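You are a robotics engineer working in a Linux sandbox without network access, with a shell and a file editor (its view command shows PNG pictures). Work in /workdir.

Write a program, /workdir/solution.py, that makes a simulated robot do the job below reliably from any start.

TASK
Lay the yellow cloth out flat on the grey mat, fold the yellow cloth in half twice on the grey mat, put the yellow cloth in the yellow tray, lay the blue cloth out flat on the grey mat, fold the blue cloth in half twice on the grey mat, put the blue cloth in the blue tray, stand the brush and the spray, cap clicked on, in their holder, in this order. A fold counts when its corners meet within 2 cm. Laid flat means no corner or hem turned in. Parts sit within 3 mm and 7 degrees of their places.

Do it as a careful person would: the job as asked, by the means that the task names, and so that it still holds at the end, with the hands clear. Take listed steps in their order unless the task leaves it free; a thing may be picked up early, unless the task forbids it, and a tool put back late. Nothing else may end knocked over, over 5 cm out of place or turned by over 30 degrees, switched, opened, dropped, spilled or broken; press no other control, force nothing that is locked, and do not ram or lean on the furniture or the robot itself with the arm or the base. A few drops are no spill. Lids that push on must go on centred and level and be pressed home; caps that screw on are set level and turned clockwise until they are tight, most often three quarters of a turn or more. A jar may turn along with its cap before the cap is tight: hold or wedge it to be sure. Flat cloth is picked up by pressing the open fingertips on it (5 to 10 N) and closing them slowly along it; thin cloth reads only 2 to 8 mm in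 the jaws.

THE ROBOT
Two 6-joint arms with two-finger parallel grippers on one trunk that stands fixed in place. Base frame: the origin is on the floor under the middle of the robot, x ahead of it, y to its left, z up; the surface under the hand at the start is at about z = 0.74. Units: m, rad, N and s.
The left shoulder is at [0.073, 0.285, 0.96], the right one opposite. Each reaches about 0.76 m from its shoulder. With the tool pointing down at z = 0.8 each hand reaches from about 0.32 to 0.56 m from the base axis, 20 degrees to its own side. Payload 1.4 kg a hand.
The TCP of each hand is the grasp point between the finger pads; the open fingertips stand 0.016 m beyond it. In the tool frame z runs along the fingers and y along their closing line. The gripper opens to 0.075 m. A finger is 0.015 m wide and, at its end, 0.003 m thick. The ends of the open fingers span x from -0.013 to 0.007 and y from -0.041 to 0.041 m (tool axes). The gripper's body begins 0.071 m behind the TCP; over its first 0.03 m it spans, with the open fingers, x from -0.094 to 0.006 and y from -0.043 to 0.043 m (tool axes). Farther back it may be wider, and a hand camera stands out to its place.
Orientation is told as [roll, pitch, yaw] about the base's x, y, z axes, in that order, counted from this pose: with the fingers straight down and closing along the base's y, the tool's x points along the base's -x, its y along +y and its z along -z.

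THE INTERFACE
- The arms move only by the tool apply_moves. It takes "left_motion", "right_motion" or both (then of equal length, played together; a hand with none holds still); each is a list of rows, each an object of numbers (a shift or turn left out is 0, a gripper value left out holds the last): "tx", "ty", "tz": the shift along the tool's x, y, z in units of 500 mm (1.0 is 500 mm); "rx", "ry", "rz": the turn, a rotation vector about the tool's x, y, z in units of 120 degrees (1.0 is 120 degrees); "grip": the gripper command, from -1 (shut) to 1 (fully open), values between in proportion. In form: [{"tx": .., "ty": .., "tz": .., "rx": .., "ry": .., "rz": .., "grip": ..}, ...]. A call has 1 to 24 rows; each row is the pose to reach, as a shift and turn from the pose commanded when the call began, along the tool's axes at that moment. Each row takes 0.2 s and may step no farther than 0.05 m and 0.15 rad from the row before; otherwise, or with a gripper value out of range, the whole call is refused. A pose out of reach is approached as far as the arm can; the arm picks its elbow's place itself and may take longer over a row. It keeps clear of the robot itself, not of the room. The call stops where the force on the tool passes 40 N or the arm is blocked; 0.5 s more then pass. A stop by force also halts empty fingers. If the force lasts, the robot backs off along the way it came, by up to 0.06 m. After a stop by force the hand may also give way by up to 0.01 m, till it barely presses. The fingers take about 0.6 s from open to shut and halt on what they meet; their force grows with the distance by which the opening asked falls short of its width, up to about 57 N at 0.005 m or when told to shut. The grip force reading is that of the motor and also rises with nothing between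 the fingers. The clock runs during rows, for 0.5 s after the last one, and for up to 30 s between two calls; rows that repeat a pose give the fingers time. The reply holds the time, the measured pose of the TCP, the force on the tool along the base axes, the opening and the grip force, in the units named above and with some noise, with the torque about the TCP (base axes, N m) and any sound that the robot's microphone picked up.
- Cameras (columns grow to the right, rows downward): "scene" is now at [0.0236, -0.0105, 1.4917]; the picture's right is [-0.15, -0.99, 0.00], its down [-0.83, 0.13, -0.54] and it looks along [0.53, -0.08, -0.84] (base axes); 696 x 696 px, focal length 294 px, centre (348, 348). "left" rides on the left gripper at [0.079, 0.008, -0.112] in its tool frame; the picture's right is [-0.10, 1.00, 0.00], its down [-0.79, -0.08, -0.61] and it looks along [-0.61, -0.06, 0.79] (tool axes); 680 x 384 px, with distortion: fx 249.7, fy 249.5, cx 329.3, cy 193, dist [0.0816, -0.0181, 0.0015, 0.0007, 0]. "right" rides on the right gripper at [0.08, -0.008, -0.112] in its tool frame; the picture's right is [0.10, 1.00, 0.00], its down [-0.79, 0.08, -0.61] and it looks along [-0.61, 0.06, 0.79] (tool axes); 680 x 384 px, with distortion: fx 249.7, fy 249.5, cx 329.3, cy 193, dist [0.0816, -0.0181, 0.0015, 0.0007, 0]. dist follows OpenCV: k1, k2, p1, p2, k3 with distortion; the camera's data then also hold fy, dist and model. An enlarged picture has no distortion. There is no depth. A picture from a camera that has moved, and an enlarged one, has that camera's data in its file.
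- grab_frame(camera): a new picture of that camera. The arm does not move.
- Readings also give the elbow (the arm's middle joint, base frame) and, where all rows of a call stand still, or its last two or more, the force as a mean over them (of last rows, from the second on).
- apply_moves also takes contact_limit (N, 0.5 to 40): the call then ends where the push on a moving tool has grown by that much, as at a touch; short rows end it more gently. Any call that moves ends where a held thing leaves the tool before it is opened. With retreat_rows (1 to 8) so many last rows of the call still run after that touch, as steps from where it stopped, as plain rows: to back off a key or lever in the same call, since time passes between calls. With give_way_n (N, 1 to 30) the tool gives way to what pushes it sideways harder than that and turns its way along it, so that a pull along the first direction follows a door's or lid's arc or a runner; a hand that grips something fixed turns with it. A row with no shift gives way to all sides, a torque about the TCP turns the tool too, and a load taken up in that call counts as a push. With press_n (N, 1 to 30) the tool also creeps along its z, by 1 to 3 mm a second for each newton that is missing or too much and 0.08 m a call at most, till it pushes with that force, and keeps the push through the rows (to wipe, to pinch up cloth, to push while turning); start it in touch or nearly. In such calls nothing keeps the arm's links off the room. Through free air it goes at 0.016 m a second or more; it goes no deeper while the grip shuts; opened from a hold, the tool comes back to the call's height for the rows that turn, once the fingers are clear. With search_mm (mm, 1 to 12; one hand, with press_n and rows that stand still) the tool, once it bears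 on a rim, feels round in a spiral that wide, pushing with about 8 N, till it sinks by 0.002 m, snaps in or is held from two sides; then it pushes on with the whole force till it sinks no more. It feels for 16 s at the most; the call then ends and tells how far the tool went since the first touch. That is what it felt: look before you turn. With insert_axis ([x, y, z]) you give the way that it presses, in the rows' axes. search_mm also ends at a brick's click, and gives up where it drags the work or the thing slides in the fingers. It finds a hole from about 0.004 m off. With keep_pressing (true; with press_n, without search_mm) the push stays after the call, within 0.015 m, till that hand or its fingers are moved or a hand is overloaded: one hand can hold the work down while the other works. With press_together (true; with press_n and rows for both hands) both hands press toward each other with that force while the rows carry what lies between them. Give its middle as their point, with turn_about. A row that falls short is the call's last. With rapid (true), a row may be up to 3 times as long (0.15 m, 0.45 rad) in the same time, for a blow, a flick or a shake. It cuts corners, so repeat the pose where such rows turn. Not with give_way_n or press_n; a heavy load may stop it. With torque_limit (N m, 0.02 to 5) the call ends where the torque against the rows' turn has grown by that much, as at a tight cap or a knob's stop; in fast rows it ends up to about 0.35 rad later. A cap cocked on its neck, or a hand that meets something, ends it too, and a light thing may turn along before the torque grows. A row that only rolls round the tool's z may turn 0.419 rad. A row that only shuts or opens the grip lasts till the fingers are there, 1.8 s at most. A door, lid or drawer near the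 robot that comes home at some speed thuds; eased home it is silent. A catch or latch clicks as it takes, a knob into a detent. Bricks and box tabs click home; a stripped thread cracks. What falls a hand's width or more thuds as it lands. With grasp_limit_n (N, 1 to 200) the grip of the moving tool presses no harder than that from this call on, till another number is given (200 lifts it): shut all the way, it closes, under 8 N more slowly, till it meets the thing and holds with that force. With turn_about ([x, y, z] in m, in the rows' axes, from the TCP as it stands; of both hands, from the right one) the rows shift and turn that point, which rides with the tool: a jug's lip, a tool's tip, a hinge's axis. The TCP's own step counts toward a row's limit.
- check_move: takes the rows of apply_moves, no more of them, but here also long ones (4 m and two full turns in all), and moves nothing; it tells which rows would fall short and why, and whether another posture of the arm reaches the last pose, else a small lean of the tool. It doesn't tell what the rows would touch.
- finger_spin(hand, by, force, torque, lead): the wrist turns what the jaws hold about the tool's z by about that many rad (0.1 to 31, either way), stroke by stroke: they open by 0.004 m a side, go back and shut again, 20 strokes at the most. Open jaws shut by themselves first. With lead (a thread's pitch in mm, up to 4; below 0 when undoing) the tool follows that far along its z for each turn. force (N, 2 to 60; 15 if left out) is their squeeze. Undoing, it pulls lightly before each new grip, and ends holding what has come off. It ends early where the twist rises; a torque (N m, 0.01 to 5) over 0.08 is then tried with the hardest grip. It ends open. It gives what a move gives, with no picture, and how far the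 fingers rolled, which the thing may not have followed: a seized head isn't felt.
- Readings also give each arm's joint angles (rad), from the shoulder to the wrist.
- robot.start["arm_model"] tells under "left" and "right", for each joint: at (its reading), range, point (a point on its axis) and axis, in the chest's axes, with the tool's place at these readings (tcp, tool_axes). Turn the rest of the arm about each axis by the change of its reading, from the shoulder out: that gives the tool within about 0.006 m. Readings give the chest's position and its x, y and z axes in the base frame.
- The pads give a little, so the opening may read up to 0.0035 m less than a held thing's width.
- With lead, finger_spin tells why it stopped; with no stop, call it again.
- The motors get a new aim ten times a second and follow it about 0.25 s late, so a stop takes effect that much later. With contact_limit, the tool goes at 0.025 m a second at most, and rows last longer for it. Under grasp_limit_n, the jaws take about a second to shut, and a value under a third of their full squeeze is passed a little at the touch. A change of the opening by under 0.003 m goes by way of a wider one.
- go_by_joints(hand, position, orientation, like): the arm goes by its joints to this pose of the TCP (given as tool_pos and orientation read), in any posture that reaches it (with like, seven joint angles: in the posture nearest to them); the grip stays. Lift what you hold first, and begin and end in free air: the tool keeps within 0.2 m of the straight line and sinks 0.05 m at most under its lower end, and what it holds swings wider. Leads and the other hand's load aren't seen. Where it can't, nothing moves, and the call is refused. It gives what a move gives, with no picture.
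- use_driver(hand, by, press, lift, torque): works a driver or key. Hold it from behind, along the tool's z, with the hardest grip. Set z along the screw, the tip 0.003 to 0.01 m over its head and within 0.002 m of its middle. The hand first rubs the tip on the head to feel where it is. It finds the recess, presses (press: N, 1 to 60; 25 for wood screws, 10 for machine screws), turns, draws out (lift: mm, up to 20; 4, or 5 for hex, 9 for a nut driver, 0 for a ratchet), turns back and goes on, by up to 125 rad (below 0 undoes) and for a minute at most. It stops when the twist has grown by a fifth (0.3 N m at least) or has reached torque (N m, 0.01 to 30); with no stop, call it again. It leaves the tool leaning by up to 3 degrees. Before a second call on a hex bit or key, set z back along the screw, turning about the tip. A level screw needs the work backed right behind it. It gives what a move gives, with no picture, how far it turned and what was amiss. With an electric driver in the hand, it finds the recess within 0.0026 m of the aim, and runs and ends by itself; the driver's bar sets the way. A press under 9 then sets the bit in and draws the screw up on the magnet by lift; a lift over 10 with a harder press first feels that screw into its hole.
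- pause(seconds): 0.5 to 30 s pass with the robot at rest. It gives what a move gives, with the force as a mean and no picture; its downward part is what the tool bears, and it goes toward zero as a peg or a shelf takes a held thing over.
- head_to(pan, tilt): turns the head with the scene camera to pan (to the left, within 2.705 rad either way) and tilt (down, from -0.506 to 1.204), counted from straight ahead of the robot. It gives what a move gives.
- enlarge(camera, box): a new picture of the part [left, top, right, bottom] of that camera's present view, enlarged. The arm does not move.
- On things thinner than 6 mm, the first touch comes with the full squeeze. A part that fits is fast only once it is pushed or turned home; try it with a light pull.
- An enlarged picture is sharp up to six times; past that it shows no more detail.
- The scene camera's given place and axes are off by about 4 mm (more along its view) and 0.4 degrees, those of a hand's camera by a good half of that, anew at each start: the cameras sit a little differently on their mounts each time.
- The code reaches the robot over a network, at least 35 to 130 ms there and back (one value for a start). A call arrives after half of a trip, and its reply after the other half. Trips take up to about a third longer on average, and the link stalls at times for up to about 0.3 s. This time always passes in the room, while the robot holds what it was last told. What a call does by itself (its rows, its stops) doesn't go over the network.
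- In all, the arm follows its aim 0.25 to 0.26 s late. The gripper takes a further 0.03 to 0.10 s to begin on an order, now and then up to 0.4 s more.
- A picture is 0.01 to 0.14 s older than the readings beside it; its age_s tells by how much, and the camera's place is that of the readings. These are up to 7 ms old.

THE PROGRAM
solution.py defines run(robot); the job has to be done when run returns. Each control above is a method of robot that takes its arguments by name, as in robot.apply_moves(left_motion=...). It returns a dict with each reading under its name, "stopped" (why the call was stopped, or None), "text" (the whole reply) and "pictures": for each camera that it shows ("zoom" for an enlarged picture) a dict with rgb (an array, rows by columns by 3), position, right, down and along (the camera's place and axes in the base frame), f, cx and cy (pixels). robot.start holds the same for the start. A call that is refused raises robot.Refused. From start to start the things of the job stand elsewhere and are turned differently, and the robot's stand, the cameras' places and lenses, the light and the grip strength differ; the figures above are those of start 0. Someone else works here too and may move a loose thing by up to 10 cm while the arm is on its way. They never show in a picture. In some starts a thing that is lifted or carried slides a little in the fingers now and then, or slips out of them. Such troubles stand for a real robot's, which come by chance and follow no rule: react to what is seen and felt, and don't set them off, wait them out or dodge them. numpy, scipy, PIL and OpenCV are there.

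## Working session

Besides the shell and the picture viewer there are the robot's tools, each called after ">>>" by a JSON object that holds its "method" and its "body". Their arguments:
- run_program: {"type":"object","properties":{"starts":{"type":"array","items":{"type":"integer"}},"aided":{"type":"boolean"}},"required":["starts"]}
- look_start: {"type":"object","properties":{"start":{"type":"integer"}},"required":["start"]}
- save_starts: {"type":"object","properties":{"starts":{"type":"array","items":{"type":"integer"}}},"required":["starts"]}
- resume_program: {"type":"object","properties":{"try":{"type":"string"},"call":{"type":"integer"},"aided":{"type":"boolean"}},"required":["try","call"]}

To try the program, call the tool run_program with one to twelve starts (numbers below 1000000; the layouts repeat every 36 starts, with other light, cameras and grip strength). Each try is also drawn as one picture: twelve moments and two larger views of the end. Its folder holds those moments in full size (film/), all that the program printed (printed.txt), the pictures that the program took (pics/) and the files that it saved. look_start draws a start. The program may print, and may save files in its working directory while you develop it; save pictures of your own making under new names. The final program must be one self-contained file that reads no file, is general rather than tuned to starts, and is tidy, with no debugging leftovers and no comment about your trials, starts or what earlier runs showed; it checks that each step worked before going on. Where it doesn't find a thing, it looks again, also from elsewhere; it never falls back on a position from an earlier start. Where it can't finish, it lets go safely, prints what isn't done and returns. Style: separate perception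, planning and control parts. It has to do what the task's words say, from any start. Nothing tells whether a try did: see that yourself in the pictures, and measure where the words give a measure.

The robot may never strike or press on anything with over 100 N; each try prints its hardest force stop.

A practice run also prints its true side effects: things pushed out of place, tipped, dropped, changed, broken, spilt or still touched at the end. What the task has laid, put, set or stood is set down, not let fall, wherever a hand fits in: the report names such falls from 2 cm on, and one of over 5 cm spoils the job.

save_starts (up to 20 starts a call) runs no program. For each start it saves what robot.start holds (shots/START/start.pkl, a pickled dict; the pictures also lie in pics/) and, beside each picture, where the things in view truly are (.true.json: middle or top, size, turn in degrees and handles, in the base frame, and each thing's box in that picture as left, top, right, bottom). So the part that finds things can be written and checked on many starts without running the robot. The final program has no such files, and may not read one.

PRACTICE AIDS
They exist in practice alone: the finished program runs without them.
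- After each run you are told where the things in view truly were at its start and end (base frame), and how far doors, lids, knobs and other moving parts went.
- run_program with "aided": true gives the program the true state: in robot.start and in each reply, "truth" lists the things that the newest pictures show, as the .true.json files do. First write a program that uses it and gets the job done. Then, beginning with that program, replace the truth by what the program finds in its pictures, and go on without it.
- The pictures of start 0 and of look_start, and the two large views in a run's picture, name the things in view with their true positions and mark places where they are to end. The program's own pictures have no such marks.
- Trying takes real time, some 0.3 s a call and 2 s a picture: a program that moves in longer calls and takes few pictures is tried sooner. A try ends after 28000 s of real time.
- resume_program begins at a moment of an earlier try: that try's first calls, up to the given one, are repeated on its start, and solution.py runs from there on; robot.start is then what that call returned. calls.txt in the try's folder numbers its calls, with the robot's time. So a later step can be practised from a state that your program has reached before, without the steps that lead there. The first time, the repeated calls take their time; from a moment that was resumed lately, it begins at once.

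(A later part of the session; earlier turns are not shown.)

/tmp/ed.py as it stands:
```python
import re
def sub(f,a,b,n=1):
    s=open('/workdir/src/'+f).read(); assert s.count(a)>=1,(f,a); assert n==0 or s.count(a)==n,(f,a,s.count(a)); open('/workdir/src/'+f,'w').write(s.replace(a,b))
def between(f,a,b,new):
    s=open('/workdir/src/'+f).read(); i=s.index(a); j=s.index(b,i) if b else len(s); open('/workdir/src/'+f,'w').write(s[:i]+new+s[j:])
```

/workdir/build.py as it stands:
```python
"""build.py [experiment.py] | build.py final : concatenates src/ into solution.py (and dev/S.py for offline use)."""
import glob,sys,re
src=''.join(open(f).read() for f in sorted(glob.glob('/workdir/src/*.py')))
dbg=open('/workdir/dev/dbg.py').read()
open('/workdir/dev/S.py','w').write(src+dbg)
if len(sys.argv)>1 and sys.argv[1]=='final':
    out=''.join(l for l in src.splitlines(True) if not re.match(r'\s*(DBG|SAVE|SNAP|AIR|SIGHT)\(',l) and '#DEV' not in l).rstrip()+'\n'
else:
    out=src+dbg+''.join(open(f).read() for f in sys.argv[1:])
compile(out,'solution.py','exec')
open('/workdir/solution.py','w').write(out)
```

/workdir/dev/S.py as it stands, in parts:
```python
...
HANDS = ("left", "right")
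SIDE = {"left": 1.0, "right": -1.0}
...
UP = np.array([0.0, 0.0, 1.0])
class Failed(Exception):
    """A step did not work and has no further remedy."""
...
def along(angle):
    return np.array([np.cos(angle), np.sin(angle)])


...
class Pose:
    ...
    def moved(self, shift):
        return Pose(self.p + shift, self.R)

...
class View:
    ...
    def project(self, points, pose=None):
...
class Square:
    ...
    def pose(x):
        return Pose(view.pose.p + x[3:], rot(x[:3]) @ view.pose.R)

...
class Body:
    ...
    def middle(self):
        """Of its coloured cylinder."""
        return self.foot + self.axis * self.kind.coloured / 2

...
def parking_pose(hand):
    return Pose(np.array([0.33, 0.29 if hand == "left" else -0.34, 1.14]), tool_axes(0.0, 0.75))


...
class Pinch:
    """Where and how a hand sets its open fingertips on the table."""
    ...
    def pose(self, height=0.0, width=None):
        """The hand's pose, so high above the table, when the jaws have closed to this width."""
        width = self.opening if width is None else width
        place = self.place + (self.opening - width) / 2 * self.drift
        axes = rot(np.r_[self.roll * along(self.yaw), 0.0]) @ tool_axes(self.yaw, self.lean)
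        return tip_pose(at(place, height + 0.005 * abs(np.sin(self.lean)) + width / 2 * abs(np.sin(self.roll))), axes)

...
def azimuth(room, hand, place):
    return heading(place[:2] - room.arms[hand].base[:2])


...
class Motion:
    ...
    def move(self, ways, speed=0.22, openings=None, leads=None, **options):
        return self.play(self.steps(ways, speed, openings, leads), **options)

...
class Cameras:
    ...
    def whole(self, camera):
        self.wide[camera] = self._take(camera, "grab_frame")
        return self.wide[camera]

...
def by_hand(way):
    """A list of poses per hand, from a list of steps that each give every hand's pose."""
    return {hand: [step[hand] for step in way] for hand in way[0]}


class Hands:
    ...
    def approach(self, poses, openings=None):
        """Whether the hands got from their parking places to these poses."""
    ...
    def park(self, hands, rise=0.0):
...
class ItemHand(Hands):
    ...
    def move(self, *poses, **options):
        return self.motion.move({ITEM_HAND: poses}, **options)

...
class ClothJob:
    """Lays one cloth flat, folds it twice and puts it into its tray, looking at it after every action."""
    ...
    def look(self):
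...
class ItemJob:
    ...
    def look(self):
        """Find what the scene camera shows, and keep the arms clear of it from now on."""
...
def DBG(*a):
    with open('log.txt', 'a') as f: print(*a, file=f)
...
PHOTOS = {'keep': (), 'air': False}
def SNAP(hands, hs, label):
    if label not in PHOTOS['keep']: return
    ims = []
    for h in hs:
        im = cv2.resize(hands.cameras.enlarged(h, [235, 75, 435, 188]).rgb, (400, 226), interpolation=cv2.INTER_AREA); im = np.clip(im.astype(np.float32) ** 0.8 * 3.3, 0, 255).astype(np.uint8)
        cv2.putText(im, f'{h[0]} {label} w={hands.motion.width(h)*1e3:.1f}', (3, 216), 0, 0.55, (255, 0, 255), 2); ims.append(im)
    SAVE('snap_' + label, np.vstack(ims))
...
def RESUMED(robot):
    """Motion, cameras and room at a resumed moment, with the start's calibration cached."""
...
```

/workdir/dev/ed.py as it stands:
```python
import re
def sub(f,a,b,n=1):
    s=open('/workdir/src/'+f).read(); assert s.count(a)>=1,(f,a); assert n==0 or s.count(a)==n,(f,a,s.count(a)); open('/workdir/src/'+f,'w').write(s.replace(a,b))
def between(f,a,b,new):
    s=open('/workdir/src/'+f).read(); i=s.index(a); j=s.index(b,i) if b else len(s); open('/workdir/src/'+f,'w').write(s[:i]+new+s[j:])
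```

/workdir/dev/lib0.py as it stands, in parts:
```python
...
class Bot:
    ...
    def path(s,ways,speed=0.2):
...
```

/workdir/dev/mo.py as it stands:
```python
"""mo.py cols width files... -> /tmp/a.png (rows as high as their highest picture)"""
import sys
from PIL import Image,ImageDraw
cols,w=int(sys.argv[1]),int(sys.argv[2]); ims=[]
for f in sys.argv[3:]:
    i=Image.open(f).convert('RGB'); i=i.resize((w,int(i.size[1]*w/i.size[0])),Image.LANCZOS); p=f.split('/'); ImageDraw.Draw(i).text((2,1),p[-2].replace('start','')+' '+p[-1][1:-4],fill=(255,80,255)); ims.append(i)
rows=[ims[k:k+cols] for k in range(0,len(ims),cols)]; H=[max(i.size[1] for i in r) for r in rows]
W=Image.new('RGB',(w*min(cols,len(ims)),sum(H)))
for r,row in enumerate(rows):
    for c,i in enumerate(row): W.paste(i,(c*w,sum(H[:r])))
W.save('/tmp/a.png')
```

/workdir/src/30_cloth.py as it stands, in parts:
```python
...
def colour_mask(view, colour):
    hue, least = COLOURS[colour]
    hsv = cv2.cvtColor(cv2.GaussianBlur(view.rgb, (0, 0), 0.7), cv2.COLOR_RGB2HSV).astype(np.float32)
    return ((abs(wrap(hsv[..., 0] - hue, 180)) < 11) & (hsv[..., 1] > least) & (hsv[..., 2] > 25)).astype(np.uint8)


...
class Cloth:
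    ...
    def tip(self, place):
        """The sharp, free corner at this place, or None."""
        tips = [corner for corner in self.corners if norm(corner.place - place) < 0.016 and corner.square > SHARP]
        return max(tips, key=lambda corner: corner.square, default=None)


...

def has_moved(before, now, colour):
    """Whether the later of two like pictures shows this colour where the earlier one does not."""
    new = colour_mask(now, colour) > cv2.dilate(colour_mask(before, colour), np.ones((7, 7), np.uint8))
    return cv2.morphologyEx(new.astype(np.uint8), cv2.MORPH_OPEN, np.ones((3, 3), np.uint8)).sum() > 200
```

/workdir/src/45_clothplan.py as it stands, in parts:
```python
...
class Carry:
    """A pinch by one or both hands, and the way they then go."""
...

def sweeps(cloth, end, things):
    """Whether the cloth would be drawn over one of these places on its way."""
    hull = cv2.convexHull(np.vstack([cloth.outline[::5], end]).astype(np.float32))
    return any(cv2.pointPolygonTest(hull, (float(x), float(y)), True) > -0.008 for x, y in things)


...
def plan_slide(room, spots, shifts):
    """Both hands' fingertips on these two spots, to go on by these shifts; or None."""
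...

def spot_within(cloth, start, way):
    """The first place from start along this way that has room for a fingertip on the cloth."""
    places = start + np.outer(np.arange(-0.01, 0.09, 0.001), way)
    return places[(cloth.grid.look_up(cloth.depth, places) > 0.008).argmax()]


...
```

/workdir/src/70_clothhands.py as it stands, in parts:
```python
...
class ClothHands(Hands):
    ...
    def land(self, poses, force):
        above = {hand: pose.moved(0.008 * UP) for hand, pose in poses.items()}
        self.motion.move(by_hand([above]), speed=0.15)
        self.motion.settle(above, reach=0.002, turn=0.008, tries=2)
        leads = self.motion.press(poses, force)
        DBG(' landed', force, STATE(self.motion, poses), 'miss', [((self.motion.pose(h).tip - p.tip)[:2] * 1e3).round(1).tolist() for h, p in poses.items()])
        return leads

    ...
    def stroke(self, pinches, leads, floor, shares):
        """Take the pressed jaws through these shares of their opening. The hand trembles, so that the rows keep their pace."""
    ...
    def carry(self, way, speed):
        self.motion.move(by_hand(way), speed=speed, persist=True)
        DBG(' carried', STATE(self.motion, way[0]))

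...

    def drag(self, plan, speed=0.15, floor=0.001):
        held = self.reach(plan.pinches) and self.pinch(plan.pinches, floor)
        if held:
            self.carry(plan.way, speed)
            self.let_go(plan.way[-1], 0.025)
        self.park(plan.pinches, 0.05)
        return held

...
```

>>> {"method": "resume_program", "body": {"try": "061_start99", "call": 60}}

```text
start 99: the program ran to its end; ended at 91 s after 7 calls; force stops 0; side effects: cl blue is still touched; picture: runs/065_start99/film.png
truly, at the start (base frame, m): yellow cloth middle [0.452, 0.345, 0.757]; grey mat top [0.533, 0.11, 0.74], turned -90.0 degrees; yellow tray top [0.673, 0.382, 0.744], turned -90.0 degrees; blue cloth middle [0.448, -0.173, 0.752]; blue tray top [0.673, -0.162, 0.744], turned -90.0 degrees; screen spray middle [0.525, -0.374, 0.786], turned 171.0 degrees; dust brush middle [0.43, -0.332, 0.787], turned 100.0 degrees; spray cap middle [0.386, -0.426, 0.754], turned 109.0 degrees
truly, at the end (base frame, m): yellow cloth middle [0.453, 0.345, 0.757]; grey mat top [0.533, 0.11, 0.74], turned -90.0 degrees; yellow tray top [0.673, 0.382, 0.744], turned -90.0 degrees; blue cloth middle [0.345, 0.271, 0.942]; blue tray top [0.673, -0.162, 0.744], turned -90.0 degrees; screen spray middle [0.525, -0.374, 0.786], turned 171.0 degrees; dust brush middle [0.43, -0.332, 0.787], turned 100.0 degrees; spray cap middle [0.386, -0.426, 0.754], turned 109.0 degrees
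truly, parts that move: parcel box inner wall turns from 90 (shut) to 0 (open) degrees: -0 at the start, -0 to -0 on the way, -0 at the end
```

View /tmp/a.png

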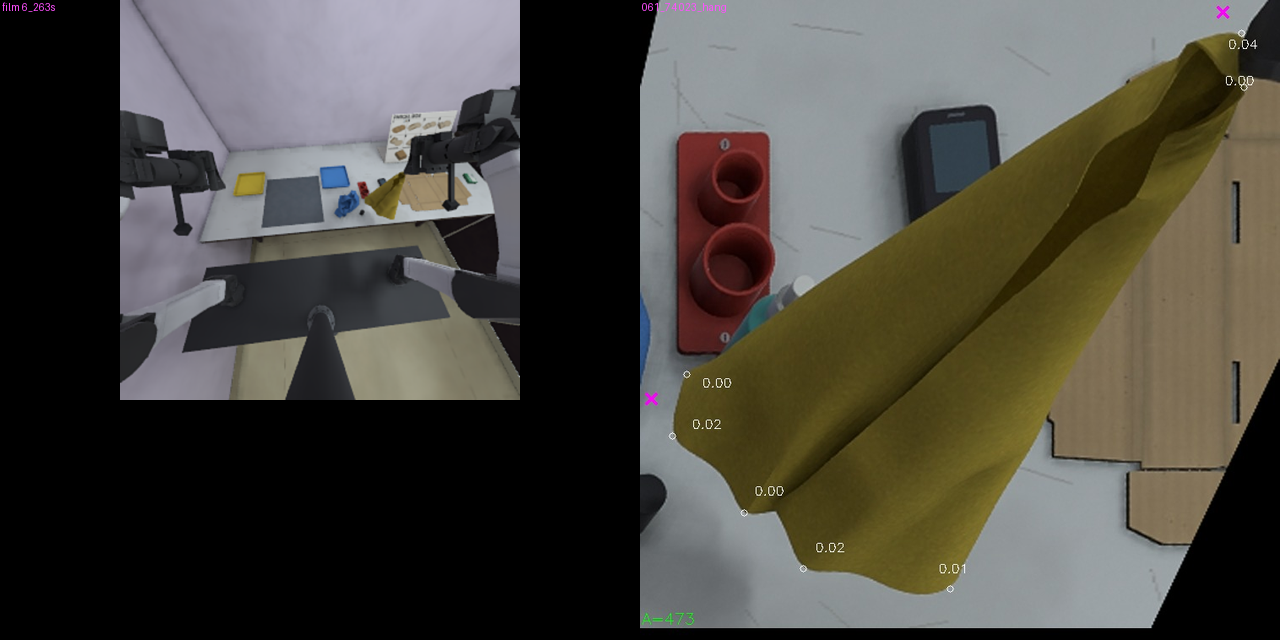

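```bash
cd /workdir; cp runs/065_start99/d*_steps.jpg /tmp/a.jpg; sed -n 1,264p src/10_geometry.py | grep -n "def \|^[A-Z_]* = \|^class " 
```

```text
6:POINTING_DOWN = np.diag([-1.0, 1.0, -1.0])
7:TIP = np.array([0.0, 0.0, 0.016])
8:FULL_OPENING = 0.075
11:def mirrored_balls(*rows):
16:FINGER_BALLS = mirrored_balls(([0.0, 0.004, 0.01, 0.006], [-0.025, 0.012, -0.06, 0.021], 5))
17:HAND_BALLS = mirrored_balls(
24:def rot(vector):
28:def rot_vector(matrix):
32:def unit(vector):
37:def norm(vector):
41:def heading(vector):
45:def along(angle):
49:def left_of(vector):
53:def wrap(angle, period=2 * np.pi):
57:def turned(vector, angle):
61:def at(xy, height=0.0):
66:def tool_axes(yaw, lean=0.0):
72:class Pose:
76:    def moved(self, shift):
79:    def led(self, lead):
83:    def towards(self, other, share):
88:    def tip(self):
92:def tip_pose(point, axes):
97:class Arm:
109:    def __init__(self, hand):
114:    def chain(self, q):
127:    def joints(self, pose):
143:    def margin(self, pose):
148:    def within_reach(self, pose):
151:    def overcoming(self, start, goal):
157:    def _offset(self, pose, change):
163:    def give(self, pose, force):
171:    def balls(self, pose, opening=0.04):
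179:    def true_pose(self, reading, errors=None):
185:    def reading_for(self, pose):
191:    def true_camera(self, reading, camera, errors=None):
199:def clearance(balls, others):
203:class View:
206:    def __init__(self, picture):
215:    def project(self, points, pose=None):
228:    def rays(self, pixels):
233:    def on_level(self, pixels, height=0.0):
238:    def sample(self, image, points):
243:class Grid:
246:    def __init__(self, middle, half, step):
251:    def place(self, pixels):
254:    def pixel(self, places):
257:    def points(self, height=0.0):
261:    def look_up(self, image, places):
```

View /tmp/a.jpg

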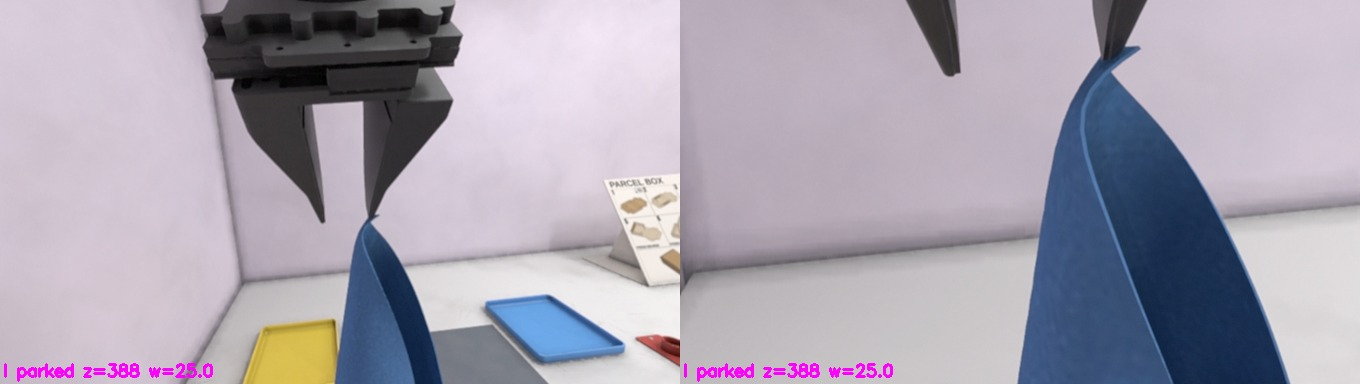

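```bash
cd /workdir; python3 - <<'E'
import sys; sys.path.insert(0,'dev')
from ed import *
sub('30_cloth.py','def has_moved(','''def hangs_from(view, colour, tip):
    """Whether a hand's camera shows the cloth reaching up to the fingertips."""
    count, labels, stats, _ = cv2.connectedComponentsWithStats(colour_mask(view, colour))
    column, row = np.round(view.project([tip])[0]).astype(int)
    return any(stats[label, cv2.CC_STAT_AREA] > 1500 for label in set(labels[row - 15:row + 15, column - 75:column + 75].ravel()) - {0})


def has_moved(''')
sub('45_clothplan.py','def sweeps(','''def plan_unsnag(room, hand, turn):
    """Bring a cloth that hangs from a parked hand down on the mat, and set the fingertips on it."""
    place = np.array([min(room.mat.middle[0] + 0.05, 0.5), np.clip(room.mat.middle[1], -0.04, 0.04)])
    pinch, above = Pinch(place, azimuth(room, hand, place) + turn, 0.2), parking_pose(hand)
    above = above.moved(np.r_[place - [0.1, 0.0] - above.tip[:2], 0.0])
    return Carry({hand: pinch}, [{hand: above}, {hand: pinch.pose(0.04)}], along(0.0))


def sweeps(''')
sub('70_clothhands.py','    def drag(self','''    def unsnag(self, hand):
        """Strip the cloth off a fingertip of a parked hand, if it has caught on one."""
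        for turn in (0.0, 0.8, -0.8) * 2:
            if not hangs_from(self.cameras.whole(hand), self.colour, self.motion.pose(hand).tip):
                return
            DBG(' SNAGGED', hand)
            plan = plan_unsnag(self.room, hand, turn)
            self.motion.move(by_hand(plan.way), speed=0.15, openings={hand: 0.0}, persist=True)
            self.stroke(plan.pinches, self.land({hand: plan.pinches[hand].pose(0.001)}, self.PINCHING), 0.001, self.OPEN)
            SNAP(self, [hand], 'unsnag')
            self.carry(plan.way[::-1], 0.2)
            self.park([hand])
        raise Failed(f"the {self.colour} cloth is caught on the {hand} hand")

    def drag(self''')
E
cat > dev/e36.py <<'E'
def DEV_HOOK(job): pass
def run(robot):
    try:
        m, c, room = RESUMED(robot); job = ClothJob(m, c, room, 'blue', -1); PHOTOS['keep'] = ('unsnag',)
        for h in HANDS: job.hands.unsnag(h)
        job.look()
    except Exception:
        import traceback; DBG(traceback.format_exc())
E
python3 build.py dev/e36.py
```

```text
(no output)
```

>>> {"method": "resume_program", "body": {"try": "061_start99", "call": 60}}

```text
start 99: the program ran to its end; ended at 164 s after 49 calls; force stops 0; side effects: none; picture: runs/066_start99/film.png
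truly, at the start (base frame, m): yellow cloth middle [0.452, 0.345, 0.757]; grey mat top [0.533, 0.11, 0.74], turned -90.0 degrees; yellow tray top [0.673, 0.382, 0.744], turned -90.0 degrees; blue cloth middle [0.448, -0.173, 0.752]; blue tray top [0.673, -0.162, 0.744], turned -90.0 degrees; screen spray middle [0.525, -0.374, 0.786], turned 171.0 degrees; dust brush middle [0.43, -0.332, 0.787], turned 100.0 degrees; spray cap middle [0.386, -0.426, 0.754], turned 109.0 degrees
truly, at the end (base frame, m): yellow cloth middle [0.453, 0.345, 0.757]; grey mat top [0.533, 0.11, 0.74], turned -90.0 degrees; yellow tray top [0.673, 0.382, 0.744], turned -90.0 degrees; blue cloth middle [0.469, 0.055, 0.751]; blue tray top [0.673, -0.162, 0.744], turned -90.0 degrees; screen spray middle [0.525, -0.374, 0.786], turned 171.0 degrees; dust brush middle [0.43, -0.332, 0.787], turned 100.0 degrees; spray cap middle [0.386, -0.426, 0.754], turned 109.0 degrees
```

```bash
cd /workdir; cut -c1-200 runs/066_start99/log.txt; python3 dev/mo.py 4 400 runs/066_start99/d*.jpg
```

```text
/workdir/runs/066_start99 Square(middle=array([0.5306, 0.1153]), yaw=0.0) [#5 t=90.5 real=6]
 SNAGGED left
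 landed 7.0 l [0.496 0.043] z=5.2 tilt=-0.2 w=0.4 g=46 F=[ 3. -3. 12.] t=99.6 #11 miss [[-3.8, 2.5]]
 carried l [0.399 0.039] z=382.6 tilt=0.2 w=49.7 g=0 F=[-5.  7. -6.] t=105.2 #14
 SNAGGED left
 landed 7.0 l [0.495 0.043] z=3.5 tilt=0.4 w=0.0 g=46 F=[ 0. -0.  9.] t=116.5 #21 miss [[-5.1, 2.5]]
 carried l [0.4   0.038] z=372.6 tilt=0.8 w=49.6 g=0 F=[-1.  3. -3.] t=127.0 #24
 SNAGGED left
 landed 7.0 l [0.496 0.041] z=5.2 tilt=-0.4 w=0.1 g=46 F=[ 2. -1. 13.] t=138.0 #31 miss [[-3.8, 1.4]]
 carried l [0.398 0.042] z=383.3 tilt=0.2 w=50.1 g=0 F=[ 0.  2. -0.] t=144.2 #34
 SNAGGED left
 landed 7.0 l [0.497 0.041] z=5.1 tilt=-0.5 w=0.1 g=46 F=[ 7. -6. 13.] t=155.2 #41 miss [[-2.8, 0.8]]
 carried l [0.399 0.042] z=381.0 tilt=0.1 w=50.2 g=0 F=[ -6.   8. -10.] t=161.2 #44
 TRAY blue [ 0.143 -0.272] -0.0
SEEN blue heap d006 A=150 len [102, 95, 185, 143] cgap [2, 14, 22, 19] hgap 22 tips [0.9, 0.0, 0.0, 0.0] over -37 [#49 t=163.4 real=120]
```

```bash
cd /workdir; python3 - <<'E'
import sys; sys.path.insert(0,'dev')
from ed import *
between('45_clothplan.py','def plan_unsnag(','def sweeps(','')
sub('45_clothplan.py','def spot_within(','''def plan_unsnag(room, hand):
    """Lay a cloth that hangs from a parked hand across the mat, where the other hand can pin it; or None."""
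    middle = np.array([min(room.mat.middle[0], 0.45), np.clip(room.mat.middle[1], -0.02, 0.08)])
    onward, parked = np.array([0.0, SIDE[hand]]), parking_pose(hand)
    slide = plan_slide(room, [middle + 0.14 * onward, middle], np.zeros((2, 2)))
    above = parked.moved(np.r_[middle - 0.03 * onward - parked.tip[:2], 0.0])
    return slide and Carry(slide.pinches, [{hand: above}, {hand: above.moved(-0.15 * UP)}, {hand: slide.pinches[hand].pose(0.015)}], onward)


def spot_within(''')
between('70_clothhands.py','    def unsnag(','    def drag(self','''    def unsnag(self, hand):
        """Strip the cloth off a fingertip of a parked hand, if it has caught on one."""
        other, = set(HANDS) - {hand}
        for _ in range(5):
            if not hangs_from(self.cameras.whole(hand), self.colour, self.motion.pose(hand).tip):
                return
            DBG(' SNAGGED', hand)
            plan = self.room.plan(plan_unsnag, hand)
            if plan:
                self.carry(plan.way, 0.15)
                if self.approach({other: plan.pinches[other].pose(0.05)}, {other: 0.02}):
                    self.land({other: plan.pinches[other].pose(0.001)}, 2 * self.PINCHING)
                SNAP(self, HANDS, 'unsnag')
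                self.carry([{hand: plan.pinches[hand].pose(0.17).moved(np.r_[0.03 * plan.onward, 0.0])}], 0.1)
                SNAP(self, HANDS, 'unsnag')
                self.park(HANDS, 0.05)
        raise Failed(f"the {self.colour} cloth is caught on the {hand} hand")

''')
E
python3 build.py dev/e36.py
```

```text
(no output)
```

>>> {"method": "resume_program", "body": {"try": "061_start99", "call": 60}}

```text
start 99: the program ran to its end; ended at 113 s after 23 calls; force stops 0; side effects: none; picture: runs/067_start99/film.png
truly, at the start (base frame, m): yellow cloth middle [0.452, 0.345, 0.757]; grey mat top [0.533, 0.11, 0.74], turned -90.0 degrees; yellow tray top [0.673, 0.382, 0.744], turned -90.0 degrees; blue cloth middle [0.448, -0.173, 0.752]; blue tray top [0.673, -0.162, 0.744], turned -90.0 degrees; screen spray middle [0.525, -0.374, 0.786], turned 171.0 degrees; dust brush middle [0.43, -0.332, 0.787], turned 100.0 degrees; spray cap middle [0.386, -0.426, 0.754], turned 109.0 degrees
truly, at the end (base frame, m): yellow cloth middle [0.453, 0.345, 0.757]; grey mat top [0.533, 0.11, 0.74], turned -90.0 degrees; yellow tray top [0.673, 0.382, 0.744], turned -90.0 degrees; blue cloth middle [0.457, 0.085, 0.75]; blue tray top [0.673, -0.162, 0.744], turned -90.0 degrees; screen spray middle [0.525, -0.374, 0.786], turned 171.0 degrees; dust brush middle [0.43, -0.332, 0.787], turned 100.0 degrees; spray cap middle [0.386, -0.426, 0.754], turned 109.0 degrees
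```

```bash
cd /workdir; cut -c1-200 runs/067_start99/log.txt; python3 dev/mo.py 4 300 runs/067_start99/d*.jpg; for p in "72 132" "72 257" "74 334"; do set -- $p; grep -B4 -A1 "! $2 " runs/061_start$1/log.txt | cut -c1-330; grep "^#$2 " runs/061_start$1/texts.txt | cut -c1-700; done
```

```text
/workdir/runs/067_start99 Square(middle=array([0.5306, 0.1153]), yaw=0.0) [#5 t=90.5 real=4]
 SNAGGED left
 carried l [0.455 0.219] z=16.4 tilt=0.1 w=25.0 g=0 F=[-3.  0.  2.] t=96.3 #7
 landed 14.0 r [0.45 0.08] z=0.6 tilt=-0.6 w=20.4 g=0 F=[ 2. -0. 16.] t=104.2 #12 miss [[-1.7, -3.7]]
 carried l [0.452 0.247] z=165.7 tilt=-0.8 w=25.0 g=0 F=[ 2. -1. -2.] t=106.9 #15
 TRAY blue [ 0.143 -0.272] -0.0
SEEN blue heap d004 A=205 len [154, 154, 128, 182] cgap [1, 24, 7, 6] hgap 43 tips [0.0, 0.0, 0.0, 0.5] over -30 [#23 t=112.5 real=40]
 gap [0.235 0.233 0.232]
 carried l [0.42  0.118] z=59.4 tilt=0.3 w=1.3 g=57 F=[-8.  4.  0.] | r [ 0.419 -0.116] z=60.9 tilt=-0.1 w=2.1 g=57 F=[-9. -3.  1.] t=180.0 #126
 carried l [0.484 0.118] z=28.2 tilt=0.1 w=1.3 g=57 F=[-3.  1.  0.] | r [ 0.487 -0.116] z=29.1 tilt=-0.5 w=2.1 g=57 F=[-8. -3.  0.] t=181.4 #127
 pressed l [0.471 0.118] z=0.7 tilt=-0.2 w=1.3 g=57 F=[ 2. -2.  4.] | r [ 0.477 -0.113] z=8.5 tilt=-1.2 w=2.1 g=56 F=[-2. -1. 10.] t=185.4 #131
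   ! 132 apply_moves stopped in row 5 (right hand): the force on the tool passed its limit at 40 N (the readings are from after the stop); the commanded pose is now the measured one []
 spread l [0.497 0.121] z=2.0 tilt=-1.3 w=12.1 g=0 F=[ 6. -3.  2.] | r [ 0.493 -0.115] z=3.2 tilt=4.1 w=12.4 g=0 F=[2. 0. 0.] t=186.9 #132 [22, 27]
#132 apply_moves rows=11 dt=1.5 time_s: 186.9 | left_tool_pos: [0.4969, 0.1146, 0.7588] | left_force: [5.6, -2.8, 1.7] | left_gripper_width: 0.0121 | left_gripper_force: 0.1 | left_joint angles: [0.45, 1.044, 0.0, 1.134, 0.922, 1.477, -1.105] | right_tool_pos: [0.4926, -0.1246, 0.7588] | right_force: [2.0, 0.3, 0.3] | right_gripper_width: 0.0124 | right_gripper_force: 0.0 | right_joint angles: [0.424, 1.136, 0.0, 0.956, 1.11, 1.447, -1.096] | left joints allow a turn about the tool's z of: [0.873, -3.316] | right joints allow a turn about the tool's z of: [3.316, -0.873] | stops so far: 1, the hardest at 40 N | stopped in row 5 (right hand): the force on the tool passed its limit at 40 N (th
 carried l [0.213 0.065] z=223.2 tilt=-0.2 w=1.8 g=57 F=[ 2. -3.  2.] | r [ 0.212 -0.059] z=228.1 tilt=-0.7 w=1.8 g=57 F=[4. 1. 2.] t=384.3 #253
 carried l [0.213 0.076] z=224.6 tilt=0.1 w=1.8 g=57 F=[ 3. -3.  1.] | r [ 0.213 -0.072] z=227.2 tilt=-0.4 w=1.8 g=57 F=[-4. -4. -4.] t=385.5 #254
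 carried l [0.213 0.088] z=223.0 tilt=-0.1 w=1.8 g=57 F=[-3.  4. -4.] | r [ 0.213 -0.083] z=228.9 tilt=-0.4 w=1.8 g=57 F=[-3. -4. -5.] t=386.4 #255
 carried l [0.214 0.097] z=224.3 tilt=0.1 w=1.8 g=57 F=[ 0. -1.  1.] | r [ 0.213 -0.094] z=227.2 tilt=-0.6 w=1.8 g=57 F=[-1. -1. -2.] t=387.2 #256
   ! 257 apply_moves stopped in row 2 (left hand): the arm was blocked (arm near the other arm); the commanded pose is now the measured one ['the left forearm leant on something, up to 4 N']
 carried l [0.216 0.093] z=226.1 tilt=0.3 w=1.8 g=57 F=[ 1. -2.  2.] | r [ 0.215 -0.09 ] z=227.9 tilt=-0.5 w=1.1 g=57 F=[1. 1. 2.] t=388.3 #257
#257 apply_moves rows=2 dt=1.1 time_s: 388.3 | left_tool_pos: [0.2137, 0.087, 0.986] | left_force: [1.0, -2.3, 1.9] | left_gripper_width: 0.0018 | left_gripper_force: 57.2 | left_joint angles: [0.956, -0.101, 0.0, 1.881, 1.141, 1.438, -0.606] | right_tool_pos: [0.2161, -0.1044, 0.9839] | right_force: [1.3, 1.1, 2.4] | right_gripper_width: 0.0011 | right_gripper_force: 57.1 | right_joint angles: [0.897, -0.093, 0.0, 1.88, 1.197, 1.419, -0.62] | left joints allow a turn about the tool's z of: [1.396, -2.793] | right joints allow a turn about the tool's z of: [2.967, -1.396] | the left forearm leant on something, up to 4 N | stops so far: 2, the hardest at 40 N | stopped in row 2 (left hand): t
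 gap [0.207 0.219 0.232]
 carried l [0.518 0.205] z=57.0 tilt=0.0 w=2.0 g=55 F=[ 3. -3.  0.] | r [ 0.519 -0.005] z=55.2 tilt=-11.8 w=1.9 g=55 F=[-6. -2. -0.] t=518.4 #327
 carried l [0.454 0.205] z=20.1 tilt=0.4 w=2.0 g=55 F=[ 7. -2. -3.] | r [ 0.454 -0.005] z=21.9 tilt=-0.5 w=1.9 g=55 F=[-7. -3.  2.] t=519.9 #328
 pressed l [0.47  0.208] z=3.9 tilt=-0.5 w=2.0 g=55 F=[-4. -4.  5.] | r [ 0.475 -0.005] z=5.7 tilt=-2.1 w=1.9 g=55 F=[-0.  4.  5.] t=525.2 #333
   ! 334 apply_moves stopped in row 5 (right hand): the force on the tool passed its limit at 40 N (the readings are from after the stop); the commanded pose is now the measured one []
 spread l [0.459 0.21 ] z=3.4 tilt=-2.2 w=12.8 g=0 F=[-7.  1.  1.] | r [ 0.46  -0.008] z=3.3 tilt=-3.5 w=16.4 g=0 F=[-2. -1. -0.] t=526.8 #334 [34, 33]
#334 apply_moves rows=11 dt=1.6 time_s: 526.8 | left_tool_pos: [0.4569, 0.2068, 0.7593] | left_force: [-7.4, 1.0, 1.1] | left_gripper_width: 0.0128 | left_gripper_force: 0.2 | left_joint angles: [0.15, 0.754, 0.0, 1.695, 0.66, 1.635, 1.464] | right_tool_pos: [0.457, -0.0097, 0.7617] | right_force: [-2.2, -0.7, -0.4] | right_gripper_width: 0.0164 | right_gripper_force: 0.0 | right_joint angles: [0.613, 0.976, 0.0, 1.253, 0.794, 1.258, -1.417] | left joints allow a turn about the tool's z of: [3.665, -0.524] | right joints allow a turn about the tool's z of: [3.491, -0.524] | stops so far: 1, the hardest at 40 N | stopped in row 5 (right hand): the force on the tool passed its limit at 40 N (t
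```

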